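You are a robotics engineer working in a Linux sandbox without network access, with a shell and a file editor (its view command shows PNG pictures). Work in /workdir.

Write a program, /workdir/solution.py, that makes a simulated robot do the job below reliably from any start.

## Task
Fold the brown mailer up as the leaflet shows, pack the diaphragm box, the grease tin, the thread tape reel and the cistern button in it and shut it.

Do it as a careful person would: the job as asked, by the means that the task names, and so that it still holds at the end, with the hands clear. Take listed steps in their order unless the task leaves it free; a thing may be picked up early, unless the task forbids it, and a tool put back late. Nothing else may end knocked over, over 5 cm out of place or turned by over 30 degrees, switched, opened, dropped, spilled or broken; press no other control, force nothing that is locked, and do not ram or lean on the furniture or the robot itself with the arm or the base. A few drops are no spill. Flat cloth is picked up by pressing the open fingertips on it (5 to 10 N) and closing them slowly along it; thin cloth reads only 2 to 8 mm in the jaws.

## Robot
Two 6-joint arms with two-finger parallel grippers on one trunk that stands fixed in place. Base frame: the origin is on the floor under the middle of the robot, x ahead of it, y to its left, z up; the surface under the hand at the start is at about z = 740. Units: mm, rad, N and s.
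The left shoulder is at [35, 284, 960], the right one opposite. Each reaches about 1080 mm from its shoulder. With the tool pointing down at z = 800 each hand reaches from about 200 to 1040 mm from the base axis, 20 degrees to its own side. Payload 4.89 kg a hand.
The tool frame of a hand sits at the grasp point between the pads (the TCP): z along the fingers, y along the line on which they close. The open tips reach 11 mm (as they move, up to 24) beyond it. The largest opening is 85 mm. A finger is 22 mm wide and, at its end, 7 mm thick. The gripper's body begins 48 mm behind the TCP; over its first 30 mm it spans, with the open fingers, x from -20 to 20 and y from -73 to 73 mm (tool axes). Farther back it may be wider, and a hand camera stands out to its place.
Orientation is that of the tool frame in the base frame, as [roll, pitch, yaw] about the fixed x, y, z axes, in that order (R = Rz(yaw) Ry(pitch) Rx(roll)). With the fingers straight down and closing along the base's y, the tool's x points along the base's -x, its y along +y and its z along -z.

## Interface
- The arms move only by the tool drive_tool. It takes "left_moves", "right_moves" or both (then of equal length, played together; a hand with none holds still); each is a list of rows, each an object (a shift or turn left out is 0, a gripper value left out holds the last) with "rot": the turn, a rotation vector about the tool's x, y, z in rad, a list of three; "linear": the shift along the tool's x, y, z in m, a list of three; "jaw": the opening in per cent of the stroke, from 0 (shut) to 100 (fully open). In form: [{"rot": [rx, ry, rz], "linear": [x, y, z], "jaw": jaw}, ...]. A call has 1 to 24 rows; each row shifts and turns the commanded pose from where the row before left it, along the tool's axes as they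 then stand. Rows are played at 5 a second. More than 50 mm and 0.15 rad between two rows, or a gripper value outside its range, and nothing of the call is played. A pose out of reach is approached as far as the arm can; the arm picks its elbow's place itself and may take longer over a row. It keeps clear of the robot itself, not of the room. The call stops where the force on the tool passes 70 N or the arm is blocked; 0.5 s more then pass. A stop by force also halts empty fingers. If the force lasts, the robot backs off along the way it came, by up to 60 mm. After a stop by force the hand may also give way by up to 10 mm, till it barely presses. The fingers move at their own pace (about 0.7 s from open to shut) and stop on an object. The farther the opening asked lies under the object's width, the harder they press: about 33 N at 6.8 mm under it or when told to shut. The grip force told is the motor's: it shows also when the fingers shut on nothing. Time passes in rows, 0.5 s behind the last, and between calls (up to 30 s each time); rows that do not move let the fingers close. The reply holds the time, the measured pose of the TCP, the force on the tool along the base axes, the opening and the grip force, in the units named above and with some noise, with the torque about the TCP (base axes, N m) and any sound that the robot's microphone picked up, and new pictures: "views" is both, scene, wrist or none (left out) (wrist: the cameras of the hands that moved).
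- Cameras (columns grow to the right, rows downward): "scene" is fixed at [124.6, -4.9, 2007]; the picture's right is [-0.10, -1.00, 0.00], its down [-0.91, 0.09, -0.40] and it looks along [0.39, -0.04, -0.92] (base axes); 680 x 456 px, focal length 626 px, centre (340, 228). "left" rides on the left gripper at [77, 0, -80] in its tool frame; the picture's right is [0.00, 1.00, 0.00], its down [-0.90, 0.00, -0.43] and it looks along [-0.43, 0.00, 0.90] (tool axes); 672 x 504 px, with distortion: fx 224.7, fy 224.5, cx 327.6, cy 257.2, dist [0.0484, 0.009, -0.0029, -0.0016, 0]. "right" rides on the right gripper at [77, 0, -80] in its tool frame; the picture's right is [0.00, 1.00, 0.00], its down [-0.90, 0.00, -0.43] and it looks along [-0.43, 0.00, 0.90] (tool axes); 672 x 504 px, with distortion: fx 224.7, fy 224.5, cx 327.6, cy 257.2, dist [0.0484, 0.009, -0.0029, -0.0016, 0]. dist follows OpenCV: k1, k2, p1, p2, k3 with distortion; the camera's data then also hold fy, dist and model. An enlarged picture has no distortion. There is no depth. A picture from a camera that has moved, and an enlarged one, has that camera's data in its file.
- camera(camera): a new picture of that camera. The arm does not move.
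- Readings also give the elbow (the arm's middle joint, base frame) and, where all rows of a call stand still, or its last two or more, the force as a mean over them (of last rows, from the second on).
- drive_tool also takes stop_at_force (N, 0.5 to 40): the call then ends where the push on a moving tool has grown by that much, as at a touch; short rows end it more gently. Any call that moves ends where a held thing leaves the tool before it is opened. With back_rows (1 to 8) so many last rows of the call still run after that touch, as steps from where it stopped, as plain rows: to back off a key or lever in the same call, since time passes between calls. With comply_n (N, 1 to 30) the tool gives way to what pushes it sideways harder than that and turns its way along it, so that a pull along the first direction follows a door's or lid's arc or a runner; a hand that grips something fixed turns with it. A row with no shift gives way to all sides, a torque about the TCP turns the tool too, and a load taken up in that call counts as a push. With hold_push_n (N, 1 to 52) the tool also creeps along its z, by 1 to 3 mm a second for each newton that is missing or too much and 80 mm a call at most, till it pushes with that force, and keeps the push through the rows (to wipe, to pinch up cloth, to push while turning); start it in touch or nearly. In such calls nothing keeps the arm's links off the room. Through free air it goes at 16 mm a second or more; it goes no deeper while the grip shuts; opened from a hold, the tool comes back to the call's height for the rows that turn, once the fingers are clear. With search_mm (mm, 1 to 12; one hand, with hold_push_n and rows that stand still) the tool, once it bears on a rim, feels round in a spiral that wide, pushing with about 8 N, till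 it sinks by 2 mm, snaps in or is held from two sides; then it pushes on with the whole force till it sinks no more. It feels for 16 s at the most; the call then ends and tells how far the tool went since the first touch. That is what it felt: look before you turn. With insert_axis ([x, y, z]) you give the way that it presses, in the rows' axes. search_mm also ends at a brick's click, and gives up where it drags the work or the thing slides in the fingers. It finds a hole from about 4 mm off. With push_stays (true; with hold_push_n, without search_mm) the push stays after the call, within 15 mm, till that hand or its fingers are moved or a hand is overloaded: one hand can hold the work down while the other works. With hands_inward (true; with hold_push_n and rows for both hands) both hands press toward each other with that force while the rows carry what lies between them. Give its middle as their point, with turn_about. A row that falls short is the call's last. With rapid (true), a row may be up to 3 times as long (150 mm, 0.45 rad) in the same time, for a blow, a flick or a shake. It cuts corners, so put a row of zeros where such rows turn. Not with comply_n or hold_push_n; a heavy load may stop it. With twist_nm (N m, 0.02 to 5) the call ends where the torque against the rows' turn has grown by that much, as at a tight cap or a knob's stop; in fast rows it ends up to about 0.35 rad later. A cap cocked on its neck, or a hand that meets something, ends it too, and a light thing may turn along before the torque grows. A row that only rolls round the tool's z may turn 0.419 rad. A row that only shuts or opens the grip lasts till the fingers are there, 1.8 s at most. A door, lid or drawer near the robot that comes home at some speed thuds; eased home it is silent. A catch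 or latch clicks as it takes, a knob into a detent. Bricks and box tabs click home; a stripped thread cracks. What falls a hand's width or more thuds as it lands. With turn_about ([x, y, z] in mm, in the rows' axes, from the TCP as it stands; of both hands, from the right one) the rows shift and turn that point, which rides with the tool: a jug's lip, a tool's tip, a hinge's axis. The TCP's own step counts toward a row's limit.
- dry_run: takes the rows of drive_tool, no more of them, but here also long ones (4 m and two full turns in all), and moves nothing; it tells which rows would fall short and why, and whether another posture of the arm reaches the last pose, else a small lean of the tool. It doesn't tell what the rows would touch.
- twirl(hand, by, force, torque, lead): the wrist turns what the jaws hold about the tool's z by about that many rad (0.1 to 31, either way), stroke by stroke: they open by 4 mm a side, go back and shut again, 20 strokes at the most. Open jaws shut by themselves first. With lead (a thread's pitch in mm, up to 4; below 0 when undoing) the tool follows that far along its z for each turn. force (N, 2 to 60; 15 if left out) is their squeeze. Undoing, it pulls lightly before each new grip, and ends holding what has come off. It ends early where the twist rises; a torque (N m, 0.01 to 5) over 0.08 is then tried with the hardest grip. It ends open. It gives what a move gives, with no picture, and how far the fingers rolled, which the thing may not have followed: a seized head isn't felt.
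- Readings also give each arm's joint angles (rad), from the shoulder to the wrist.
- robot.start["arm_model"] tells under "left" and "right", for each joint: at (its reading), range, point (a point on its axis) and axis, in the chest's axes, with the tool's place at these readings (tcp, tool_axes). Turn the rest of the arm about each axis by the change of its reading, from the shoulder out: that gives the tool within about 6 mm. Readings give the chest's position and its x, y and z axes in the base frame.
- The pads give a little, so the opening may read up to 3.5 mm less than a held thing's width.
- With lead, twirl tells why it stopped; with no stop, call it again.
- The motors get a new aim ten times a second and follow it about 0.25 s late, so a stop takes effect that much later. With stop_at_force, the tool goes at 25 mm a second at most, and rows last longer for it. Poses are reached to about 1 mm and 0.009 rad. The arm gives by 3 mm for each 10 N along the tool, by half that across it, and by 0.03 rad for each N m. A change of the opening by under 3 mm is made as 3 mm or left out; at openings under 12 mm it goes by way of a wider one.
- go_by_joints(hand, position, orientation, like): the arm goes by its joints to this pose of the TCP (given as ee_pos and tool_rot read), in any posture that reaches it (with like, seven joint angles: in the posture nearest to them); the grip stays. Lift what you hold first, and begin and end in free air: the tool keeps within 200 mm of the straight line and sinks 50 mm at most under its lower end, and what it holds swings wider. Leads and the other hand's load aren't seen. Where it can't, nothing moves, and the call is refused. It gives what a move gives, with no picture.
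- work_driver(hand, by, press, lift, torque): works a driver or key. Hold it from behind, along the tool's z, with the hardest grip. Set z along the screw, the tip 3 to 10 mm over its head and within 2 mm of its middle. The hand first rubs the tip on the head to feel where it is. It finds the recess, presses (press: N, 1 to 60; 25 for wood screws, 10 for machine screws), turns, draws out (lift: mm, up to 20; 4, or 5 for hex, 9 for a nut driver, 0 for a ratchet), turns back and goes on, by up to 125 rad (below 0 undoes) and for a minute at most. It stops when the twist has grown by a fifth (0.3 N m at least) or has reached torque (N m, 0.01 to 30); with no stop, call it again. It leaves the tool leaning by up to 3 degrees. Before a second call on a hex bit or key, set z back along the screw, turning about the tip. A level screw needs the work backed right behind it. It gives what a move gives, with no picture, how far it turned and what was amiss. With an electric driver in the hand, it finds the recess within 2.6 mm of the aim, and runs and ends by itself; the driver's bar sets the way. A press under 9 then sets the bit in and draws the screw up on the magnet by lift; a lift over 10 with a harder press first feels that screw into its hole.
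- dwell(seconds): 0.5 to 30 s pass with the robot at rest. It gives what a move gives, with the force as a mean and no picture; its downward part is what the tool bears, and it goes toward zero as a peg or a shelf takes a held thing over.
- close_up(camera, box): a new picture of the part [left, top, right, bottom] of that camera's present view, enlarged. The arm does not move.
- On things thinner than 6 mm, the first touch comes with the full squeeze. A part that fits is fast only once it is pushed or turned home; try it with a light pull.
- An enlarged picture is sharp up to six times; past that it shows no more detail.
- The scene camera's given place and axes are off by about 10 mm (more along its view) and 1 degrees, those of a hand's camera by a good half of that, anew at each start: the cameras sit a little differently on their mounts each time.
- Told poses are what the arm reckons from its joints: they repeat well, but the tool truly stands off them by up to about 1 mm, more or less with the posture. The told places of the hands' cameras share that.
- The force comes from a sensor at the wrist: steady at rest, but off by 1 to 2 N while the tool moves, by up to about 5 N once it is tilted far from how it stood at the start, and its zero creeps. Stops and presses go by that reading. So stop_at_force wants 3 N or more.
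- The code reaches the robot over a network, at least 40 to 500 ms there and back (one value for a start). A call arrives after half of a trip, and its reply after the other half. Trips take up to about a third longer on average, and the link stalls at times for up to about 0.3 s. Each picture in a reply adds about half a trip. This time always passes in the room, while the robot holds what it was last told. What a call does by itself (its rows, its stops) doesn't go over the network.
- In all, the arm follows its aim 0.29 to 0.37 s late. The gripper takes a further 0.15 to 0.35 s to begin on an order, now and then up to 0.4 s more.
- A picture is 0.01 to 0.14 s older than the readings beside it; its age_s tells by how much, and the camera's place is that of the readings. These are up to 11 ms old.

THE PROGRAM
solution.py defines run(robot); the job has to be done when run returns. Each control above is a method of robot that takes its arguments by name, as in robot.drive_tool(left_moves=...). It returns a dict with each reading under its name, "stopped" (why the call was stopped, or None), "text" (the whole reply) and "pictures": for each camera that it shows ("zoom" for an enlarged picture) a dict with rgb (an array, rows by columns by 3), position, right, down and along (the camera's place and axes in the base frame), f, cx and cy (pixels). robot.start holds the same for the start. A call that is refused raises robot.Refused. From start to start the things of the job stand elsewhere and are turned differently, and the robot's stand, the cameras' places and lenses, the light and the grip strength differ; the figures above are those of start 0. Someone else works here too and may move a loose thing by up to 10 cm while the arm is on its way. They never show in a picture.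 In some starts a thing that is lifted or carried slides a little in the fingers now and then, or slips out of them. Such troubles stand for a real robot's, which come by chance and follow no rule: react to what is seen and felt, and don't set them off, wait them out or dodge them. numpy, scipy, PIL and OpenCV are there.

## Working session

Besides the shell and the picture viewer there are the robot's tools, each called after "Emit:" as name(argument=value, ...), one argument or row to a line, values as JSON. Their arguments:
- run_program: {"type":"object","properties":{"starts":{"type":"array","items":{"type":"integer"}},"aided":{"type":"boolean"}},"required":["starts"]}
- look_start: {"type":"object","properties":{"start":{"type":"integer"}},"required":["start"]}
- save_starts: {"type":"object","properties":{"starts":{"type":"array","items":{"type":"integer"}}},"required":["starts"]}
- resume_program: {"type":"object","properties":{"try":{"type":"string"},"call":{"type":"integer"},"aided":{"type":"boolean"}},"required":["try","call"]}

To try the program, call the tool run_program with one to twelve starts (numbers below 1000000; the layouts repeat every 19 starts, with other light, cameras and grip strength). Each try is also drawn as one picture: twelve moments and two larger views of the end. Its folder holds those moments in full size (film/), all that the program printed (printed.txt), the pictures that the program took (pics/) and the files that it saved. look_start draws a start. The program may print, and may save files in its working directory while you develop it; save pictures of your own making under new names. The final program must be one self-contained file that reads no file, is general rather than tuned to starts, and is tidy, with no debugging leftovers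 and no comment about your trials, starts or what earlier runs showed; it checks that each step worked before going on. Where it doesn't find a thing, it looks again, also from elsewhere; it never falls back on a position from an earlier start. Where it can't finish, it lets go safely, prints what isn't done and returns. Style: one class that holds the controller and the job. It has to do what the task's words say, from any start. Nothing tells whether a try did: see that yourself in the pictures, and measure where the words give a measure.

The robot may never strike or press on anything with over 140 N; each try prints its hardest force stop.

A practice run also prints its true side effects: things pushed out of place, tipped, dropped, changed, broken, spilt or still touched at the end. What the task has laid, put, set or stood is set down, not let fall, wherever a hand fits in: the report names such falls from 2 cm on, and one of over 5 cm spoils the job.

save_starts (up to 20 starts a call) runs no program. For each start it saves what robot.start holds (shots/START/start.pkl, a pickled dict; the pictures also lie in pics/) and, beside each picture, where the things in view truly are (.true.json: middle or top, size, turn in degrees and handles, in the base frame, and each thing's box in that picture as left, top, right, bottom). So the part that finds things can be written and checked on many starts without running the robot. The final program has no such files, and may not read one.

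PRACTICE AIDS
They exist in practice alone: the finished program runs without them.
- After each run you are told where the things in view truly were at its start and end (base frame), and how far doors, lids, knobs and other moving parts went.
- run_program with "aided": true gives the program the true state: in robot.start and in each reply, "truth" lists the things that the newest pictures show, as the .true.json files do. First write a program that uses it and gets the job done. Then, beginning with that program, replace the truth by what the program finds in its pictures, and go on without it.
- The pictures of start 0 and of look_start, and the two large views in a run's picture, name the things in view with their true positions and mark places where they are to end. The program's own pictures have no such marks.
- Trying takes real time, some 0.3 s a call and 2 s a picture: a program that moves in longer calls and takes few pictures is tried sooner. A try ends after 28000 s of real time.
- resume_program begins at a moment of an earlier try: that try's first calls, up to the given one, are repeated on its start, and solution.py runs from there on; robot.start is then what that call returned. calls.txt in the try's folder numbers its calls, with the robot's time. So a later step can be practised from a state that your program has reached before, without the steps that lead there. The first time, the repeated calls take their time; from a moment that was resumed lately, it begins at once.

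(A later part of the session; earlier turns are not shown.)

```bash
cd /workdir; sed -n 420,800p dev/main.py
```

```text
                weight = found / (1 + ((miss + slopes @ change) / width) ** 2) ** 2 / 4
                change = np.linalg.solve(slopes.T * weight @ slopes + np.diag(scale ** -2.),
                                         (prior - state) / scale ** 2 - slopes.T @ (weight * miss))
            state = state + change
        shape, self.mounts = unpack(state)
        return shape, np.sum(found & (abs(miss) < 2)) / max(40, len(miss))

    def search_blank(self, views):
        """The rough pose of the flat blank anywhere on the table."""
        xs, ys = np.arange(-600., 600, 4), np.arange(150., 1250, 4)
        card, seen = self.lay_out(views, lambda view: np.float32(view['card'] > .2), xs, ys, CARD)
        votes = ((2 * card - 1) * seen).sum(0) / np.maximum(1, seen.sum(0))
        best = -np.inf,
        for yaw in range(-180, 180, 4):
            inside = np.zeros((131, 131), np.uint8)
            for _, _, _, outline in PANELS.values():
                cv2.fillPoly(inside, [np.int32(((outline - MIDDLE) @ turn(Z, yaw).T)[:, 1::-1] * 4 + 65 * 16)], 1, shift=4)
            template = 2. * inside - cv2.dilate(inside, np.ones((11, 11), np.uint8))
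            _, score, _, (column, row) = cv2.minMaxLoc(correlate(votes, template))
            best = max(best, (score, yaw, xs[row], ys[column]))
        x, y, _ = vec(*best[2:], 0) - turn(Z, best[1]) @ MIDDLE
        return {**dict.fromkeys(PANELS, 0.), 'x': x, 'y': y, 'yaw': float(best[1])}

    def search_edge(self, views):
        """The y of the table's front edge: its wooden face seen from in front, a step in colour from behind."""
        xs, ys = np.arange(-360., 360, 4), np.arange(270., 760, .5)
        images, seen = self.lay_out(views, lambda view: np.log(view['rgb'] + 10), xs, ys, 0)
        step = (images[:, :, :-8] - images[:, :, 8:]).reshape(len(views), 18, 10, -1, 3).mean(2)
        seen = (seen[:, :, :-8] & seen[:, :, 8:]).reshape(len(views), 18, 10, -1).all(2)
        ys = ys[4:-4]
        in_front = np.array([view['position'][1] < ys - 30 for view in views])[:, None]
        votes = np.tanh(np.where(in_front, step[..., 0] - step[..., 2], np.linalg.norm(step, axis=3)) / .3) * seen
        score = (votes.sum(0) / (seen.sum(0) + .5)).mean(0)
        return ys[score.argmax()] if score.max() > .25 else None

    @staticmethod
    def tint(name, rgb):
        """How much each pixel has of the thing's own colour; for the bright metal button, of any other's."""
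        r, g, b = np.moveaxis(rgb, -1, 0)
        amounts = {REEL: r - g - abs(g - b), TIN: 2 * g - b - r, BOX: b - r}
        amount = amounts.get(name, np.max(list(amounts.values()), 0))
        return np.clip(7 * amount / (rgb.max(-1) + 15) - 1.4, 0, 1)

    def match_thing(self, name, views, centre, span, cell):
        """Score, place and turn of the best match for a thing's top within span of centre, on centre's level."""
        half = int(44 / cell)
        xs, ys = (c + cell * np.arange(-half - s // cell, half + s // cell + 1) for c, s in zip(centre, span))
        images, seen = self.lay_out(views, lambda view: view['rgb'], xs, ys, centre[2] + OUTLINE_LEVEL[name])
        edges, colour, total = 0, 0, .02
        for view, image, visible in zip(views, images, seen):
            x, y, z = view['position']
            weight = cv2.erode(np.uint8(visible), np.ones((5, 5))) * (9e4 / ((xs[:, None] - x) ** 2 + (ys - y) ** 2 + (z - 20) ** 2)) ** 2
            level = cv2.GaussianBlur(np.log(image + 10), (0, 0), .8)
            slope = (cv2.Sobel(level, -1, 0, 1) + 1j * cv2.Sobel(level, -1, 1, 0)) / (8 * cell)
            edges = edges + weight * (slope ** 2).sum(2) / ((abs(slope) ** 2).sum(2) + .0012 / cell)
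            colour, total = colour + weight * self.tint(name, image), total + weight
        edges, colour = edges / total, colour / total
        u, v = np.mgrid[-half:half + 1, -half:half + 1] * cell
        best = -np.inf,
        for yaw in np.arange(0, 180, 3 * cell) if name == BOX else [0.]:
            if name == BOX:
                a, b = abs(u * cos(yaw) + v * sin(yaw)) - BOX_LENGTH / 2, abs(v * cos(yaw) - u * sin(yaw)) - WIDTH[name] / 2
                outside, normal = np.maximum(a, b), math.radians(yaw) + np.pi / 2 * (b > a)
            else:
                outside, normal = np.hypot(u, v) - WIDTH[name] / 2, np.arctan2(v, u)
            line = np.exp(-(outside / max(1., .6 * cell)) ** 2)
            score = (correlate(edges.real, line * np.cos(2 * normal)) + correlate(edges.imag, line * np.sin(2 * normal))) / line.sum()
            share = correlate(colour, (outside < -1) / np.sum(outside < -1))
            score *= np.clip({BUTTON: 1.3 - 3 * share, BOX: 8 * share}.get(name, 2 * share), 0, 1)
            _, peak, _, (column, row) = cv2.minMaxLoc(score[half:-half, half:-half])
            best = max(best, (peak, xs[half + row], ys[half + column], yaw))
        return best[0], vec(best[1], best[2], centre[2]), best[3]

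    def spot(self, name, views, centres=None, span=(600, 290)):
        """Notes where a thing lies if the views show it near one of the centres, else anywhere on the table."""
        score, place, yaw = max((self.match_thing(name, views, centre, span, 2.) for centre in centres or [vec(0, self.edge + 300, 0)]),
                                key=lambda match: match[0])
        if score > .45:
            score, place, yaw = self.match_thing(name, views, place, (5, 5), .7)
        if score > .5:
            self.things[name] = place, yaw
        return score > .5

    # ---------------------------------------------------------------- finding

    def survey(self):
        """Finds the blank, calibrates the hand cameras on its outline, and finds the edge and the things."""
        for attempt in range(3):
            centre = vec(40 * attempt, -20 * attempt, 20 * attempt)
            views = self.look_from(centre, 200, 380, 260) + self.look_from(centre, 230, 700, 310)
            self.shape = self.search_blank(views)
            views += self.look_from(self.middle(), 150, -20, 230, spin=90) + self.look_from(self.middle(), 150, 20, 230)
            self.shape, agreement = self.fit(views, self.search_blank(views), dict(x=50, y=50, yaw=20), calibrate=True)
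            self.edge = self.search_edge(views)
            if agreement > .85 and self.edge:
                break
        else:
            raise RuntimeError("the blank or the table's edge was not found")
        for name in WIDTH:
            if not self.spot(name, views):
                self.find(name)

    def find(self, name):
        """Looks round the table for a thing."""
        centre = vec(WORK_X, self.edge, 0)
        for x, y, z, side, back in ((200, 170, 270, 0, 0), (400, 170, 270, 0, 0), (380, 310, 300, 0, -15),
                                    (160, 310, 320, 0, -15), (380, 30, 270, 0, 0), (420, 250, 270, -15, 0)):
            if self.spot(name, self.look_from(centre, x, y, z, 0, side, back)):
                return
        raise RuntimeError(f'the {name} was not found')

    def flat(self):
        return not any(self.shape[name] for name in PANELS)

    def middle(self):
        origin, axes = panel_frames(self.shape)['base']
        return origin + axes @ MIDDLE

    def observe(self, *ranges):
        """Measures the mailer's pose and its folds; ranges holds (panel, angles) for folds that may have changed."""
        folds = {name: 6 if name in dict(ranges) else 2 for name in list(PANELS)[1:] if self.shape[name] or name in dict(ranges)}
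        flat = not folds
        for raised in (0, 70):
            centre = self.middle() - 30 * Y if flat else vec(self.shape['x'], self.shape['y'], 0)
            ready = [[(centre + (s * 185, -15, 170), attitude(0, s * 22), 0)] for s in SIDES]
            self.use_table_frame()
            if not flat:
                self.move(*ready)
            views = self.look_from(centre, 190, 60, 215 + raised, side=22)
            if not flat:
                self.move(*ready)
            shape = self.scan(views, self.shape, ranges)
            for step in (0, 4, 12):
                for steps in (step * np.arange(-9, 10), step / 2 * np.arange(-5, 6)) if step else ():
                    moves = [('x', shape['x'] + steps), ('y', shape['y'] + steps), ('yaw', shape['yaw'] + steps / 3)]
                    shape = self.scan(views, shape, moves + list(ranges))
                fitted, agreement = self.fit(views, shape, dict(x=20, y=20, yaw=10, **folds))
                if agreement > .7:
                    self.shape = fitted
                    self.use_mailer_frame()
                    return views
            if flat:
                self.shape = self.search_blank(views)
        raise RuntimeError('the mailer was not recognised')

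    # ---------------------------------------------------------------- taking and setting down

    def clearance(self, name, tip, R, width):
        """The least room between the open hand at a thing and the other things or the mailer."""
        fingers = [tip + s * (width / 2 + 7) * R[:, 1] for s in SIDES]
        room = [np.linalg.norm((finger - place)[:2]) - 12 - (35 if other == BOX else WIDTH[other] / 2)
                for other, (place, _) in self.things.items() if other != name and place[2] + HEIGHT[other] > tip[2]
                for finger in fingers]
        card = placed(self.shape, *RIM[:2])
        card = card[card[:, 2] > 8]
        balls = [((0, s * y, -z), radius) for s in SIDES for y, z, radius in ((width / 2 + 6, 25, 12), (50, 80, 22))]
        for centre, radius in balls + [((70, 0, -110), 35), ((0, 0, -160), 62)]:
            room += list(np.linalg.norm(card - tip - R @ centre, axis=1) - radius)
        return min(room, default=99)

    def choose_grasp(self, name, leans, lengthwise):
        """Hand, axes and width of the best grasp that is within reach, or None."""
        place, yaw = self.things[name]
        hand = HANDS[int(place[0] > WORK_X)]
        away = place - SHOULDERS[hand]
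        facing = math.degrees(math.atan2(-away[0], away[1]))
        if name == BOX:
            ways = [(wrap(yaw + 90 * k), WIDTH[BOX] if k % 2 else BOX_LENGTH) for k in range(4) if k % 2 or lengthwise]
        else:
            ways = [(spin, WIDTH[name]) for spin in range(-90, 91, 15)]
        best, least = None, np.inf
        for spin, width in ways:
            for lean in leans:
                R = turn(Z, spin) @ attitude(back=-lean)
                room = self.clearance(name, place + 7 * Z, R, width + 22)
                cost = abs(spin - facing / 2) / 10 + lean + width + 5 * max(0, 12 - room)
                if abs(spin) <= 105 and room > -3 and spare_reach(hand, place + 7 * Z, R) > 0 and cost < least:
                    best, least = (hand, R, width), cost
        return best

    def pick(self, name, depth, leans, lengthwise=False):
        """Takes a thing with the fingertips depth above its foot; gives hand and width, or None for no grasp."""
        for _ in range(6):
            grasp = self.choose_grasp(name, leans, lengthwise)
            if not grasp:
                return None
            (hand, R, width), (place, yaw) = grasp, self.things[name]
            self.approach(hand, place, R, width + 22)
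            if not self.spot(name, self.look(hand), [place], (120, 120)):
                self.find(name)
                continue
            if np.linalg.norm(self.things[name][0] - place) > 10 or abs(wrap(2 * (self.things[name][1] - yaw))) > 20:
                continue
            R, place = turn(Z, wrap(2 * (self.things[name][1] - yaw)) / 2) @ R, self.things[name][0]
            self.go(hand, (place + 50 * Z, R), (place + 27 * Z, R))
            if self.go(hand, (place + depth * Z, R), speed=25, stop_at_force=7):
                self.go(hand, (place + depth * Z, R, width + 4))
                if abs(self.grip(hand, width - 8) - width + 1) < 3.5:
                    self.carrying = hand
                    return hand, width
                self.grip(hand, width + 22)
            self.go(hand, (place + 75 * Z, R), speed=100)
        raise RuntimeError(f'the {name} could not be taken')

    def approach(self, hand, place, R, width):
        """Brings one open hand over a place on the table, round the mailer, and the other out of its way."""
        self.use_table_frame()
        paths = []
        for other, side in zip(HANDS, SIDES):
            here = self.tip(other)[0]
            path = [((here[0], here[1], max(here[2], 75)), None)]
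            if other == hand:
                path += [(place + 75 * Z + max(0, here[2] - 130) * Z, R, width), (place + 75 * Z, R)]
            elif side * (here[0] - place[0]) < 330:
                path += [((place[0] + side * 340, self.edge + 100, 220), attitude())]
            paths.append(path)
        self.move(*paths)

    def check_held(self, name, hand, width):
        if abs(self.now[hand + '_grip_width'] - width + 1) > 4.5:
            raise RuntimeError(f'the {name} slipped out')

    def set_down(self, name, hand, width, tip):
        """Lowers the held thing till it touches, with the fingertips near tip, and opens the hand."""
        self.go(hand, (tip + 10 * Z, None), speed=80)
        self.check_held(name, hand, width)
        self.go(hand, (tip - 5 * Z, None), speed=10, stop_at_force=4)
        self.carrying = None
        self.go(hand, (self.tip(hand)[0] + .5 * Z, None))
        self.grip(hand, width + 8)

    def in_the_way(self, places):
        """Which places the blank sweeps over on its way to the edge, or the hands need for folding."""
        near = abs(places[:, 0] - WORK_X) < 270
        if self.flat():
            rim = np.vstack([RIM[1][::3], [(x, y, 0) for x, y in oblong(-160, 160, -75, 75)]]) - MIDDLE
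            for middle, yaw in self.blank_route():
                near |= np.linalg.norm(places[:, None] - middle - rim @ turn(Z, yaw).T, axis=2).min(1) < 62
        return near

    def park(self, name):
        """Sets a thing aside where it is out of the way and easy to take."""
        for _ in range(4):
            try:
                held = self.pick(name, 5, (PACKING_LEAN, 20, 28), lengthwise=True)
                if not held:
                    break
                (hand, width), start = held, self.things[name][0]
                tip, R = self.tip(hand)
                side = SIDES[HANDS.index(hand)]
                spots = np.array([(WORK_X + side * x, self.edge + y, 0) for x in range(290, 560, 10) for y in range(70, 291, 10)])
                cost = np.linalg.norm(spots - start, axis=1) + abs(spots[:, 0] - WORK_X) / 2
                for shift in (0, 12 * X, -12 * X, 12 * Y, -12 * Y):
                    cost += 1000 * self.in_the_way(spots + shift)
                for other, (place, _) in self.things.items():
                    cost += 50 * (other != name) * np.maximum(0, 98 - np.linalg.norm(spots - place, axis=1))
                spot = spots[cost.argmin()]
                spin = math.degrees(math.atan2(-R[1, 1], -R[0, 1]))
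                self.go(hand, (tip + 30 * Z, R), speed=100)
                self.go(hand, ((tip[0], min(tip[1], self.edge + 300), tip[2] + 30), R), (spot + 35 * Z, turn(Z, -spin) @ R), speed=160)
                self.set_down(name, hand, width, spot + 5 * Z)
                self.things[name] = spot, self.things[name][1] - spin
                self.go(hand, (spot + 75 * Z, None, width + 22))
                if self.spot(name, self.look(hand), [spot], (30, 30)):
                    return
            except RuntimeError as error:
                print(f'Setting the {name} aside:', error)
                self.withdraw()
        raise RuntimeError(f'the {name} could not be set aside')

    # ---------------------------------------------------------------- bringing the blank to the edge

    def blank_route(self):
        """The blank's middle and yaw, step by step: toward the edge, along it, round, and out over it."""
        (x, y, _), yaw = self.middle(), wrap(self.shape['yaw'] - 15) + 15
        turning = WORK_X + 2 * max(0, self.edge - 530) * (yaw < -85), self.edge + 150
        stations = vec((x, y, yaw), (x, turning[1], yaw), (*turning, yaw), (*turning, 0), (WORK_X, self.edge + OVER_EDGE + MIDDLE[1], 0))
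        return [(vec(x, y, 0), yaw) for a, b in zip(stations, stations[1:])
                for x, y, yaw in np.linspace(a, b, 1 + math.ceil(max(abs(b - a) / (20, 20, 5))))[1:]]

    def shove(self, holds, route):
        """Sets each shut hand against the card's edge at a hold (tip, way out, axes) and takes it along a route."""
        shape, start = self.shape, self.middle()
        self.move(*[[(p + out + 110 * Z, R, 0)] for p, out, R in holds], rate=42)
        if self.flat():
            self.shape, agreement = self.fit(self.look(*HANDS), shape, dict(x=10, y=10, yaw=5))
            moved, self.shape = np.linalg.norm(self.middle() - start), shape
            if agreement < .6 or moved > 4:
                return
        holds = [(against(p + .7 * Z, Z, R), out, R) for p, out, R in holds]
        self.move(*[[(p + out + 8 * Z, R)] for p, out, R in holds])
        self.move(*[[(p + out, R), (p, R)] for p, out, R in holds], speed=40)
        self.use_table_frame()
        self.move(*[[(middle + turn(Z, yaw) @ (p - MIDDLE), turn(Z, yaw) @ R) for middle, yaw in route] for p, _, R in holds], speed=110)
        middle, yaw = route[-1]
        x, y, _ = middle - turn(Z, yaw) @ MIDDLE
        self.shape = {**shape, 'x': x, 'y': y, 'yaw': wrap(yaw)}
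        self.use_mailer_frame()
        self.move(*[[(p + out / 3 + z * Z, R) for z in (0, 110)] for p, out, R in holds])

    def draw_blank_in(self):
        """Presses on the blank with one hand and draws it nearer, for when it lies too far off for both."""
        start, R = self.middle() - 50 * Y + CARD * Z, attitude(back=-25)
        hand = HANDS[int(start[0] > 0)]
        self.approach(hand, start, R, 0)
        self.go(hand, (start + 15 * Z, R))
        self.press(hand, start, 10)
        end = self.tip(hand)[0] - 70 * Y
        self.go(hand, (end, R), speed=50)
        self.go(hand, (end + 100 * Z, R))

    def turn_blank(self):
        """Holds the blank between two diagonally opposite notches and takes it as far as the arms allow.

        The hold is loose where the fingers turn it by the short ears instead of the long linings."""
        self.use_mailer_frame()
        route, best, least = self.blank_route(), None, np.inf
        yaw = route[0][1]
        for x, y in oblong(-1, 1, -1, 1):
            notch, out = vec(150.3 * x, 65.7 * y, 0), vec(11 * x, 11 * y, 0)
            slant = wrap(math.degrees(math.atan2(notch[1], notch[0])) + yaw)
            spare = min(spare_reach(hand, self.origin + self.axes @ (notch + out) * s, attitude()) for hand, s in zip(HANDS, SIDES))
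            loose = x * y * yaw < 0
            part = [(middle, angle) for middle, angle in route
                    if abs(slant + angle - yaw) <= max(71, abs(slant)) + .1 and abs(angle) >= loose * min(28, abs(yaw) - .1)]
            cost = abs(part[-1][1]) + loose
            if abs(slant) < 76 and spare > 0 and cost < least:
                R = attitude(spin=0 if cos((yaw + part[-1][1]) / 2) > 0 else 180)
                best, least = ([(s * notch, s * out, R) for s in SIDES], part), cost
        if best:
            self.shove(*best)
        else:
            self.draw_blank_in()

    def square_up(self, play=3):
        """Pushes the two linings till the front wall's crease lies on the table's edge, within play."""
        for _ in range(4):
            self.use_mailer_frame()
            goal = vec(self.middle()[0], self.edge + OVER_EDGE + MIDDLE[1], 0)
            ways = vec(*[self.edge + OVER_EDGE - (self.origin + self.axes @ (s * 174, 0, 0))[1] for s in SIDES])
            if abs(ways.mean()) < play and abs(ways[1] - ways[0]) < 4 * play:
                return
            ends = np.where(ways + .35 * ways[::-1] > 0, -1, 1)
            self.shove([(vec(s * 174, end * 63.2, 0), 12 * end * Y, attitude(0, s * 12)) for s, end in zip(SIDES, ends)], [(goal, 0.)])
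            self.observe()
        raise RuntimeError("the mailer could not be set square at the table's edge")

    def place_blank(self):
        for _ in range(14):
            blocking = [name for name, (place, _) in self.things.items() if self.in_the_way(place[None])[0]]
            for name in blocking:
                self.park(name)
            if not blocking:
                if abs(wrap(self.shape['yaw'])) < 20 and abs(self.middle()[0] - WORK_X) < 20:
                    return self.square_up()
                self.attempt('Turning the blank', self.turn_blank)
            views = self.observe()
            for name in WIDTH:
                self.spot(name, views)
        raise RuntimeError("the blank could not be brought to the table's edge")

    # ---------------------------------------------------------------- folding the tray

    def achieve(self, what, action, ranges, done):
        """Does a folding step, again and harder if need be, until the measured shape says that it is done."""
        for attempt in range(3):
            self.use_mailer_frame()
            self.attempt(what, action, attempt)
            self.observe(*ranges)
            if done(self.shape):
                return
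        raise RuntimeError(f'{what} did not work')

    def unpin(self, hand):
        x, y, _ = self.tip(hand)[0]
        self.go(hand, ((x, y, 15), None), ((x, y - 12, 100), None))

    @staticmethod
    def behind_lid(angle, x=None, reach=None):
        """The right fingertip behind the back wall and the lid when these stand at angle."""
        R = attitude(-90, np.interp(angle, (50, 100), (55, 20)), np.interp(angle, (25, 80, 95, 140), (0, 36, 36, 0)))
```

```bash
cd /workdir; sed -n 800,1170p dev/main.py; cat dev/tail.py
```

```text
        R = attitude(-90, np.interp(angle, (50, 100), (55, 20)), np.interp(angle, (25, 80, 95, 140), (0, 36, 36, 0)))
        x = np.interp(angle, (20, 70, 100, 115), (104, 92, 40, 20)) if x is None else x
        reach = np.interp(angle, (70, 100, 120, 140), (112, 100, 95, 42)) if reach is None else reach
        out = vec(0, sin(angle), -cos(angle))
        return against(vec(x, 56.5 + reach * cos(angle), 1.5 + reach * sin(angle)) + 1.5 * out, out, R), R

    def way_from_lid(self):
        return [self.behind_lid(80, 70, 90), self.behind_lid(65, 110, 100),
                ((170, 130, 100), attitude(-90, 45, 15)), ((210, 110, 130), attitude(-45, 30), 0)]

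    def fold_back_wall(self, attempt):
        """Pressing on the overhang tips the lid up for a finger to get under it and fold it far over."""
        up, rod, leant, flank = attitude(), attitude(-90, 55), attitude(back=-18), attitude(-90, -18)
        self.square_up()
        self.move(left=[((0, -100, 120), up, 60), ((0, -100, 12), up)], right=[((190, 168, 120), rod, 0), ((155, 168, 30), rod)])
        self.go('left', ((0, -100, -7), up), speed=40)
        self.go('right', ((145, 168, 13), rod), ((106, 168, 13), rod), speed=100)
        self.go('left', ((0, -100, 3), up), speed=15)
        self.go('left', ((0, -100, 25), up), ((15, -12, 35), leant, 75))
        self.press('left', (15, -12, CARD), 21)
        self.go('right', *[self.behind_lid(a) for a in (*range(10, 111, 10), *range(100, 39, -10))], speed=100)
        self.go('left', ((15, -12, 15), leant), ((15, -20, 40), leant), ((-172, -10, 50), flank), ((-172, 0, 15), flank), rate=42)
        self.press('left', (-172, 0, CARD), 44)
        self.go('right', *[self.behind_lid(a) for a in range(50, 151, 10)], speed=100)
        self.press('right', self.behind_lid(155)[0], 33 + 6 * attempt)
        self.wait(9)
        self.go('right', *[self.behind_lid(a, 20, 42 if a > 105 else 60) for a in range(150, 89, -10)], *self.way_from_lid(), speed=130)
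        self.go('left', ((-172, 0, 30), flank), ((-172, -10, 120), flank, 0))

    @staticmethod
    def before_front_wall(angle, gap=0.):
        """The right fingertip under or before the front wall when that stands at angle."""
        lean = np.interp(angle, (66, 110), (24, 0))
        R, hinge = attitude(0, 19, -lean), vec(42, -56.5, 1.5)
        along, out = vec(0, -cos(angle), sin(angle)), vec(0, -sin(angle), -cos(angle))
        if angle < 90 - lean:
            face, down = vec(0, cos(lean), sin(lean)), vec(0, sin(lean), -cos(lean))
            return hinge + 48 * along + 1.5 * out + 14 * down - (11 + gap) * face, R
        return against(hinge + np.interp(angle, (100, 160), (34, 42)) * along + (1.5 + gap) * out, out, R), R

    def fold_front_wall(self, attempt):
        post = attitude(0, -19, -19)
        start, R = self.before_front_wall(0, 2)
        self.square_up(5)
        self.move(left=[((-90, -15, 120), post, 0), ((-36, -8, 60), post), ((-36, 13, 16), post)],
                  right=[((200, -40, 150), attitude(0, 18), 0), (start + (20, -25, 100), attitude(0, 18, -15))])
        self.press('left', (-36, 13, CARD), 40)
        self.go('right', (start + (0, -16, 20), R), (start + (0, -10, -10), R), (start + (0, 0, -8), R), speed=120)
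        self.go('right', *[self.before_front_wall(a) for a in range(0, 151, 10)], speed=55)
        self.press('right', self.before_front_wall(155)[0], 30 + 6 * attempt)
        self.wait(9)
        self.go('right', *[self.before_front_wall(a) for a in range(150, 69, -10)], self.before_front_wall(70, 15), speed=80)
        self.go('right', (self.before_front_wall(70, 15)[0] + (40, 0, 90), attitude(0, 20, -10)))
        self.unpin('left')

    @staticmethod
    def outside_ear(side, end, angle, gap=0.):
        """A fingertip outside an ear (end: -1 front, 1 back) when that is turned in by angle."""
        if end > 0:
            R = attitude(0, side * 40, np.interp(angle, (35, 85), (0, -24)))
        else:
            R = attitude(0, side * np.interp(angle, (35, 80), (25, 40)))
        along, out = vec(side * cos(angle), -end * sin(angle), 0), vec(side * sin(angle), end * cos(angle), 0)
        hinge = vec(side * 89.8, end * 56.5, np.interp(angle, (35, 90), (10, 17)))
        return against(hinge + np.interp(angle, (0, 30, 60), (44, 40, 34)) * along + (1.5 + gap) * out, out, R), R

    def fold_ears(self, side):
        """Sweeps the front ear and then the back ear of one side right over, so that they spring back square."""
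        work, other = HANDS[::-side]
        post, ears = attitude(0, -side * 14, -17), [f'{work} {end} ear' for end in ('front', 'back')]
        self.square_up(12)
        for end, ear in zip(SIDES, ears):
            angle = np.clip(self.shape[ear], -75, 0)
            start, R = self.outside_ear(side, end, angle, 26)
            if end < 0:
                self.move(**{other: [((-side * 60, -10, 110), post, 0), ((-side * 25, 6, 20), post)],
                             work: [(start + (side * 40, -10, 100), R, 0)]})
                self.press(other, (-side * 25, 6, CARD), 28)
            else:
                way = (side * 135, -10), (side * 172, 30), (side * 172, 120), (start[0], 120)
                self.go(work, *[((x, y, 22), R) for x, y in way], speed=130)
            self.go(work, (start, R))
            self.go(work, *[self.outside_ear(side, end, a) for a in np.linspace(angle, 162, 14)], speed=60)
            self.wait(2.5)
            self.go(work, *[self.outside_ear(side, end, a) for a in (145, 125, 105, 88)], speed=60)
            self.shape[ear] = 88.
        self.go(work, ((side * 140, 0, 30), None), ((side * 160, -10, 110), attitude(0, side * 25)), speed=120)
        self.unpin(other)

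    def slide_tray(self, inset):
        """Takes the tray by its front wall and slides it, square to the edge, till its middle is inset behind that."""
        def slide(_):
            R = attitude(90, 8)
            self.go('right', ((60, -60, 120), R, 36), ((38, -60, 70), R), ((34, -59, 22), R), ((34, -56.5, 22), R, 6))
            self.grip('right', 0)
            self.shape.update(y=self.edge + inset, yaw=0.)
            self.use_mailer_frame()
            self.go('right', ((34, -56.5, 22), R), speed=70)
            self.grip('right', 30)
            self.go('right', ((44, -58, 110), R))

        self.achieve('Sliding the tray', slide, (),
                     lambda shape: abs(shape['y'] - self.edge - inset) < inset / 10 + 3 and abs(shape['yaw']) < 5)

    @staticmethod
    def fork(side, x, y, z, lean, width=40.):
        """The open hand, leant outward, with its inner fingertip x from the tray's middle at height z."""
        reach = width / 2 + 3.75
        R = attitude(0, side * lean, np.interp(lean, (25, 55), (-10, 3)))
        return vec(side * (x + reach * cos(lean)), y, z - reach * sin(lean)), R, width

    def clear_wing(self, side):
        """Bends a wing back if it stands in the way of the side that is to be raised before it."""
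        hand, R = HANDS[side > 0], attitude(-side * 90, side * 55)
        panel = list(PANELS).index(hand + ' wing')
        corner = self.axes.T @ (placed(self.shape, [panel], [vec(side * 120.5, 152, CARD)])[0] - self.origin)
        if corner[1] > 55:
            return
        crease, out, y = vec(side * 81.9, 56.5, 112), side * 15 * X, (corner[1] + 56.5) / 2
        self.go(hand, ((side * 165, y, 140), R, 60), ((side * 130, y, 125), R), ((side * 97, y, 112), R), (crease + out, R, 20), speed=130)
        self.grip(hand, 0)
        self.go(hand, *[(crease + turn(Z, side * a) @ out, turn(Z, side * a) @ R) for a in (12, 24, 36)])
        self.wait(1)
        self.go(hand, *[(crease + turn(Z, side * a) @ out, turn(Z, side * a) @ R) for a in (20, 8)])
        self.grip(hand, 30)
        self.go(hand, ((side * 165, 64, 140), R), ((side * 215, 10, 140), attitude(-side * 45, side * 45)))
        self.shape[hand + ' wing'] = -8.

    def lift_side(self, side):
        """Stands a side up: a flat one from under its overhanging corner, one that has sprung back by its wall."""
        hand = HANDS[side > 0]
        if self.shape[hand + ' wall'] > 25:
            path = (170, 110, 45), (140, 78, 50), (95, 78, 50), (70, 72, 42)
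            return self.go(hand, *[self.fork(side, x, 0, z, lean) for x, z, lean in path], speed=80)
        self.go(hand, self.fork(side, 220, -46, 120, 40, 0), self.fork(side, 220, -48, 25, 58, 0))
        self.go(hand, self.fork(side, 210, -48, -15, 58, 0), self.fork(side, 177, -48, -15, 58, 0), speed=100)
        path = []
        for a in range(0, 91, 10):
            off = np.interp(a, (0, 30, 90), (16, 6, 3))
            path.append(self.fork(side, 93.3 + 80 * cos(a) + off * sin(a), np.interp(a, (35, 80), (-46, 0)),
                                  1.5 + 80 * sin(a) - off * cos(a), 58, 40 * (a > 60)))
        self.go(hand, *path, speed=80)
        self.go(hand, *[self.fork(side, x, 0, z, lean) for x, z, lean in ((84, 82, 58), (70, 78, 50), (61, 68, 40))], speed=50)

    def seat_lining(self, side):
        """Turns the lining down over the ears, pinches it till its tabs are over their slots and lets it sink in."""
        hand, up = HANDS[side > 0], attitude(back=-10)
        path = (57, 56, 32), (56, 44, 20), (56, 32, 8), (57, 14, 0), (72, 13, -5)
        self.go(hand, *[self.fork(side, x, 0, z, lean) for x, z, lean in path], speed=50)
        self.go(hand, ((side * 91, 0, 14), up, 22), speed=30)
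        self.grip(hand, 0)
        self.grip(hand, 20)
        self.go(hand, ((side * 97, 0, 14), up), speed=15)
        self.go(hand, ((side * 92, 0, 8), up), speed=7)
        self.grip(hand, 28)
        self.go(hand, ((side * 90, 0, 20), up), ((side * 89, -12, 72), up))

    def roll_side(self, side):
        """Rolls a side over the ears and presses on its top till both tabs have clicked home."""
        (work, other), clicks = HANDS[::-side], self.clicks
        post, thumb = attitude(-side * 45, -side * 16, -9), attitude(side * 90, 0, -10)
        self.move(**{other: [((-side * 60, -10, 120), post, 0), ((-side * 32, 4, 20), post)]})
        self.press(other, (-side * 38, 4, CARD), 33)
        self.clear_wing(side)
        self.lift_side(side)
        self.shape.update({work + ' wall': 50., work + ' top': 40., work + ' lining': 60.})
        self.seat_lining(side)
        self.go(work, ((side * 89, -22, 76), attitude(side * 45, 0, -12), 0), ((side * 88, -12, 72), thumb))
        for y, force in ((-7, 32), (-24, 42), (8, 42)):
            self.go(work, ((side * 88, y, 60), thumb), speed=60)
            self.press(work, (side * 87, y, 51), force)
            self.go(work, ((side * 88, y, 62), thumb), speed=60)
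            if self.clicks != clicks + 1:
                break
        self.go(work, ((side * 100, -15, 85), thumb), ((side * 150, -35, 120), attitude(side * 45, side * 15, -10)))
        self.unpin(other)
        if self.clicks > clicks:
            self.shape.update({work + ' wall': 90., work + ' top': 90., work + ' lining': 90., 'front': 90., 'back': 90.})

    def raise_walls(self):
        ears = [(f'{hand} {end} ear', range(-65, 16, 10)) for end in ('front', 'back') for hand in HANDS]
        self.achieve('Folding the back wall', self.fold_back_wall,
                     [('back', range(0, 121, 6)), ('lid', range(-6, 25, 3)), ('right wing', range(0, 41, 8)), *ears[2:]],
                     lambda shape: shape['back'] > 86)
        self.achieve('Folding the front wall', self.fold_front_wall,
                     [('front', range(0, 91, 6)), *ears[:2]], lambda shape: shape['front'] > 83)

    def turn_ears_in(self):
        for hand, side in zip(HANDS[::-1], SIDES[::-1]):
            ears = [f'{hand} {end} ear' for end in ('front', 'back')]
            self.achieve(f'Turning the {hand} ears in', lambda _: self.fold_ears(side),
                         [(ear, range(-80, 91, 10)) for ear in ears] + [('back', range(70, 101, 3))],
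                         lambda shape: min(shape[ear] for ear in ears) > 55)

    def roll_sides(self):
        self.slide_tray(16)
        for hand, side in zip(HANDS[::-1], SIDES[::-1]):
            self.achieve(f'Rolling the {hand} side', lambda _: self.roll_side(side),
                         [(hand + ' wall', range(0, 91, 10))], lambda shape: min(shape[hand + ' wall'], shape[hand + ' lining']) > 80)
        self.slide_tray(90)

    # ---------------------------------------------------------------- packing

    def slot(self, name):
        """Where a thing's foot belongs, in the mailer's frame: the four lie in two stacks, clear of the wings and flap."""
        x, below = STACKS[name]
        return vec(x, 4, CARD + HEIGHT.get(below, 0))

    def stow(self, name):
        depth = 5 if STACKS[name][1] else 7.5
        held = self.pick(name, depth, (PACKING_LEAN,))
        if not held:
            return self.park(name)
        (hand, width), R, goal = held, attitude(back=-PACKING_LEAN), self.slot(name)
        self.use_mailer_frame()
        tip = self.tip(hand)[0]
        if abs(tip[0]) > 100:
            side = np.sign(tip[0])
            self.go(hand, (tip + 30 * Z, None), speed=100)
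            self.go(hand, ((side * 215, -15, 36), R), ((side * 145, -8, 72), R), speed=160)
        else:
            self.go(hand, ((tip[0], tip[1], 72), None), speed=100)
        self.go(hand, ((goal[0], goal[1], 70), R), speed=160)
        self.set_down(name, hand, width, goal + depth * Z)
        self.go(hand, ((goal[0], goal[1], 70), R))

    def seen_in_tray(self, name):
        """Looks into the tray from above and notes the thing's place if it is there."""
        self.use_mailer_frame()
        hand, side = min(zip(HANDS, SIDES), key=lambda pair: abs(self.tip(pair[0])[0][0]))
        R, here = attitude(back=-PACKING_LEAN), self.tip(hand)[0]
        if abs(here[0]) > 100:
            self.go(hand, ((here[0], here[1], max(here[2], 110)), None), ((side * max(215, abs(here[0])), -15, 130), R))
        views = []
        for x in (-15, 70):
            self.go(hand, ((side * x, 0, 105), R, 80))
            views += self.look(hand)
        self.go(hand, ((side * 215, -20, 120), R))
        return self.spot(name, views, [self.origin + (CARD + z) * Z for z in (0, HEIGHT.get(STACKS[name][1], 19))], (70, 40))

    def pack(self, name):
        for _ in range(6):
            if not self.attempt(f'Packing the {name}', self.stow, name):
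                self.observe()
            if not self.seen_in_tray(name):
                self.find(name)
            elif np.linalg.norm(self.axes.T @ (self.things[name][0] - self.origin) - self.slot(name)) < 13:
                return
        raise RuntimeError(f'the {name} could not be packed')

    # ---------------------------------------------------------------- the lid

    def use_lid_frame(self):
        """The mailer's frame as it would be if the lid stood exactly upright on a square tray."""
        p, R = panel_frames(self.shape)['lid']
        self.axes = R @ turn(X, -90)
        self.origin = p + R @ (0, 104.4, 1.5) - self.axes @ (0, 56.5, 49.4)

    def fold_wing(self, side):
        """Turns a wing in with the front finger and pinches it flat on the lid."""
        hand, R = HANDS[side > 0], attitude(-side * 90, side * 60)
        arc = [((side * (87.4 + 27 * cos(a) + 1.5 * sin(a)), 77.5 - 27 * sin(a) + 1.5 * cos(a), 98), R) for a in range(0, 91, 15)]
        self.go(hand, ((side * 150, 92, 115), R, 27), ((side * 114, 92, 98), R))
        self.go(hand, *arc, ((side * 40, 50.5, 96), R), speed=60)
        self.go(hand, ((side * 40, 54, 96), R, 12))
        self.grip(hand, 0)

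    @staticmethod
    def outside_flap(angle, gap=0.):
        R, along, out = attitude(0, -30), vec(0, -sin(angle), cos(angle)), vec(0, cos(angle), sin(angle))
        return against(vec(-5, 56.5, 159) + 31 * along + (1.5 + gap) * out, out, R), R

    def crease_lid(self, attempt):
        """The right hand holds the lid while the left folds the flap; then each hand creases a wing."""
        self.use_lid_frame()
        R, start = attitude(-90, 55), self.outside_flap(0, 16)
        self.move(left=[((-200, 20, 240), start[1], 0)], right=[((190, 20, 200), R, 44), ((150, 56.5, 175), R)])
        self.go('right', ((61, 56.5, 112), R), speed=100)
        self.grip('right', 0)
        self.go('left', (start[0] + (-60, 0, 50), None), start)
        self.go('left', *[self.outside_flap(a) for a in (*range(0, 121, 15), 125)], speed=60)
        self.wait(6)
        self.go('left', *[self.outside_flap(a) for a in (105, 85, 65)], self.outside_flap(60, 20),
                ((-170, 70, 200), attitude(45, -45)), speed=130)
        self.fold_wing(-1)
        self.grip('right', 30)
        self.go('right', ((150, 56.5, 170), R))
        self.fold_wing(1)
        self.move(*[[((s * 42, 58.5 - width / 2, 97), None, width) for width in range(16, 45, 4)] + [((s * 42, 36.5, 97), None, 70)]
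                    for s in SIDES])
        self.move(*[[((s * 140, 36.5, 120), None), ((s * 190, 10, 170), attitude(-s * 45, s * 30))] for s in SIDES])

    @staticmethod
    def on_lid(angle, gap=0.):
        """The open right hand with its front finger on the lid; from 60 degrees on, its rear one backs the tray."""
        lean = np.interp(angle, (0, 30, 60, 90), (8, 18, 40, 10))
        along, out, across = vec(0, -sin(angle), cos(angle)), vec(0, cos(angle), sin(angle)), vec(0, cos(lean), -sin(lean))
        reach = np.interp(angle, (0, 20, 40, 60, 75, 90), (86, 80, 66, 52.5, 55, 57))
        tip = vec(-10, 56.5, 49.4) + reach * along + (1.5 + gap) * out + across * (30 + 7.5 * (out @ across > 0))
        return tip + 4.1 * vec(0, sin(lean), cos(lean)), attitude(-90, 22, lean), 60

    @staticmethod
    def on_flap(lid, flap, reach=30., gap=0.):
        R, angle = attitude(0, -18, -33), lid + flap
        along, out = vec(0, -sin(angle), cos(angle)), vec(0, cos(angle), sin(angle))
        return against(vec(-5, 56.5 - 109.6 * sin(lid), 49.4 + 109.6 * cos(lid)) + reach * along + (1.5 + gap) * out, out, R), R

    def tuck_lid_in(self, attempt):
        """The right hand lowers the lid while the left first holds the tray and then guides the flap inside."""
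        start, (above, R), hold = self.on_lid(-8, gap=8), self.on_flap(58, 55, gap=14), attitude(-90, -22)
        self.move(left=[((-140, -15, 130), hold, 0), ((-100, -15, 75), hold), ((-96, -15, 58), hold)],
                  right=[(start[0] + (190, 0, 10), start[1], 60), (start[0] + (140, 0, 0), None), start])
        self.press('left', (-96, -15, 51), 23)
        self.go('right', *[self.on_lid(a) for a in range(-8, 57, 8)], self.on_lid(62), speed=60)
        self.go('left', ((-97, -15, 58), hold), ((-115, -70, 72), attitude(-60, -25, -10)),
                ((-70, -115, above[2]), attitude(-20, -20, -25)), (above, R))
        self.go('left', *[self.on_flap(59, a) for a in range(60, 121, 10)], self.on_flap(59, 122), speed=60)
        for steps in (((64, 122, 28), (68, 121, 25)), ((73, 117, 17), (77, 112, 10))):
            self.move(left=[self.on_flap(*step) for step in steps], right=[self.on_lid(step[0] + 3) for step in steps], speed=30)
        self.go('left', ((-15, -85, 68), R), ((-130, -90, 130), attitude(0, -18, -20)))
        self.go('right', self.on_lid(86), self.on_lid(90), self.on_lid(90, gap=-2), speed=25)
        self.wait(8)
        self.go('right', self.on_lid(90, gap=10), ((150, -40, 170), None))

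    def prepare_lid(self):
        self.observe(('lid', range(-10, 21, 3)))
        wings = [hand + ' wing' for hand in HANDS]
        self.shape.update(dict.fromkeys(wings, 95.), flap=64.)
        self.achieve('Creasing the lid', self.crease_lid,
                     [('lid', range(-10, 21, 3)), ('flap', range(0, 101, 8))] + [(wing, range(0, 111, 10)) for wing in wings],
                     lambda shape: shape['flap'] > 40 and min(shape[wing] for wing in wings) > 70)

    def shut(self):
        self.shape.update(lid=90., flap=90.)
        self.achieve('Shutting the lid', self.tuck_lid_in, [('lid', range(0, 91, 5)), ('flap', range(50, 91, 10))],
                     lambda shape: shape['lid'] > 83)

    # ---------------------------------------------------------------- the job

    def work(self):
        steps = [('find the mailer and the things', self.survey),
                 ("bring the blank to the table's edge", self.place_blank),
                 ('raise the front and back wall', self.raise_walls),
                 ('turn the ears in', self.turn_ears_in),
                 ('roll the side walls over', self.roll_sides),
                 *[(f'pack the {name}', lambda name=name: self.pack(name)) for name in STACKS],
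                 ('fold the wings and the flap', self.prepare_lid),
                 ('shut the lid', self.shut)]
        for index, (_, step) in enumerate(steps):
            try:
                step()
            except (RuntimeError, self.robot.Refused) as error:
                print(f'Stopped: {error}. Not done:', '; '.join(what for what, _ in steps[index:]))
                try:
                    self.withdraw()
                except (RuntimeError, self.robot.Refused) as error:
                    print('The hands could not be drawn back:', error)
                return
        print('The mailer is folded, packed and shut.')


def run(robot):
    MailerPacker(robot).work()


import pickle, time
NAMES = {'front wall': 'front', 'back wall': 'back', 'tuck flap': 'flap'}
AB = lambda n: ''.join(w[0] for w in n.split()).upper() + ('n' if 'wing' in n else '') if ' ' in n else n


class Dev(MailerPacker):
    override = True

    def log(self, *a):
        with open('log.txt', 'a') as f:
            print(f"{self.now['clock']:.0f}", *a, file=f)

    def play(self, steps, **options):
        stopped = super().play(steps, **options)
        extra = [l for l in self.now['text'].split('\n') if l and not l.startswith(('clock', 'left_', 'right_', 'chest', 'stops so far', 'left joints allow', 'right joints allow'))]
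        if extra and 'views' not in options and not (stopped and 'stop_at_force' in options and 'left the' not in stopped):
            self.log('   TEXT', ' '.join(extra)[:200])
        return stopped

    def look(self, *hands):
        views = super().look(*hands)
        if max(map(self.lag, HANDS)) > 2: self.log('   LAG', *[round(self.lag(h), 1) for h in HANDS])
        self.looks = getattr(self, 'looks', 0) + 1
        T = self.now.get('truth') or []
        T = T['things'] if isinstance(T, dict) else T
        self.T, self.true = {t['name']: t for t in T}, {}
        for n, t in self.T.items():
            if n == 'brown mailer':
                p = TABLE_AXES.T @ (t['centre'] - TABLE_ORIGIN)
                self.true.update(x=p[0], y=p[1], yaw=wrap(t['yaw'] + 90.))
            elif 'now' in t and n.startswith('brown mailer '):
                n = n[13:]
                self.true[NAMES.get(n, n.replace('lid wing', 'wing').replace('outer wall', 'wall').replace('wall top', 'top').replace('inner wall', 'lining'))] = t['now']
        return views

    def fit(self, *a, **k):
        shape, self.agreement = super().fit(*a, **k)
        return shape, self.agreement

    def compare(self, tag):
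        s, t = self.shape, self.true
        self.log(tag, f"L{self.looks} q={self.agreement:.2f} ({s['x']:.0f},{s['y'] - self.edge:.1f},{s['yaw']:.1f})",
                 'err ' + ','.join(f"{wrap(s[k] - t[k]):.1f}" for k in ('x', 'y', 'yaw')) if 'x' in t else '',
                 *[f"{AB(n)}={s[n]:.0f}" + (f"/{t[n]:.0f}" if n in t else '') for n in list(PANELS)[1:] if abs(s[n]) > 2 or abs(t.get(n, 0)) > 2])

    def survey(self):
        super().survey()
        self.compare(f'survey edge {self.edge}')

    def observe(self, *ranges):
        before, views = dict(self.shape), None
        try:
            views = super().observe(*ranges)
        except RuntimeError as e:
            self.log('OBSERVE FAILED', e)
            if not (self.true and self.override):
                raise
        self.compare('  observe')
        self.saved = getattr(self, 'saved', []) + [dict(look=self.looks, before=before, ranges=[(n, list(r)) for n, r in ranges], true=self.true, after=dict(self.shape), mounts=self.mounts, edge=self.edge, things=dict(self.things))]
        pickle.dump(self.saved, open('observed.pkl', 'wb'))
        if self.override:
            bad = [k for k, v in self.true.items() if abs(wrap(self.shape[k] - v)) > (2.5 if k in ('x', 'y', 'yaw') else 3 if k in ('back', 'lid', 'front') else 15)]
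            if bad:
                self.log('    OVERRIDE', *map(AB, bad))
                self.shape.update({k: float(self.true[k]) for k in bad})
            self.use_mailer_frame()
        return views or self.look(*HANDS)

    def match_thing(self, *a):
        r = super().match_thing(*a)
        self.score = r[0]
        return r

    def spot(self, name, views, centres=None, span=(600, 290)):
        ok = super().spot(name, views, centres, span)
        t = self.T.get(name)
        err = np.round(self.things[name][0] - TABLE_AXES.T @ (t['centre'] - TABLE_ORIGIN) + HEIGHT[name] / 2 * Z) if ok and t else None
        if centres or (err is not None and abs(err).max() > 3):
            self.log('    spot', name[:4], f'L{self.looks} {self.score:.2f}', np.int32(self.things[name][0] - (0, self.edge, 0)) if ok else 'NOT SEEN', 'err', err, f"tilt {t['tilt']}" if t and t['tilt'] else '')
        return ok

    def set_down(self, name, hand, width, tip):
        super().set_down(name, hand, width, tip)
        self.log('    down', name[:4], np.round(self.tip(hand)[0] - tip, 1))

    def press(self, hand, point, force):
        idle = self.now[hand + '_force'][2]
        super().press(hand, point, force)
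        self.log('    press', hand[0], force, f"{self.now[hand + '_force'][2] - idle:.0f}N z={self.tip(hand)[0][2]:.1f} clicks {self.clicks}")

    def shove(self, holds, route):
        self.log('    shove', np.int32(holds[1][0][:2]), 'to', np.int32(route[-1][0][:2] - (0, self.edge)), round(route[-1][1]))
        super().shove(holds, route)

    def note(self, tag, cam='scene'):
        r = self.robot.camera(camera=cam)
        T = r.get('truth') or []
        T = {t['name'].replace('brown mailer ', ''): t for t in (T['things'] if isinstance(T, dict) else T)}
        m = T.get('brown mailer')
        self.log(f'[{tag}]', f"({-m['centre'][1]:.0f},{m['centre'][0] - self.edge:.0f},{m['centre'][2]:.0f}) {m['yaw'] + 90:.0f} {m['tilt']}" if m else '',
                 *[f"{AB(n)}={t['now']:.0f}" for n, t in sorted(T.items()) if abs(t.get('now', 0)) > 1.5], '|',
                 *[','.join(f'{v:.0f}' for v in self.axes.T @ TABLE_AXES.T @ self.now[h + '_force']) for h in HANDS])

    def seat_lining(self, side):
        self.note('lifted', HANDS[side > 0])
        super().seat_lining(side)
        self.note('seated', HANDS[side > 0])

    def wait(self, seconds):
        super().wait(seconds)

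    def clear_wing(self, side):
        t = self.now['clock']
        super().clear_wing(side)
        if self.now['clock'] > t: self.note('wing', HANDS[side > 0])

    def withdraw(self):
        self.log('WITHDRAW')
        super().withdraw()


def announce(name):
    def method(self, *a, **k):
        self.log(name, *a)
        try:
            return getattr(MailerPacker, name)(self, *a, **k)
        except Exception as e:
            self.log('ERROR in', name, str(e)[:150])
            raise
    setattr(Dev, name, method)


for name in 'park turn_blank find fold_back_wall fold_front_wall fold_ears slide_tray roll_side stow crease_lid tuck_lid_in draw_blank_in'.split():
    announce(name)


def run(robot):
    Dev(robot).work()
```

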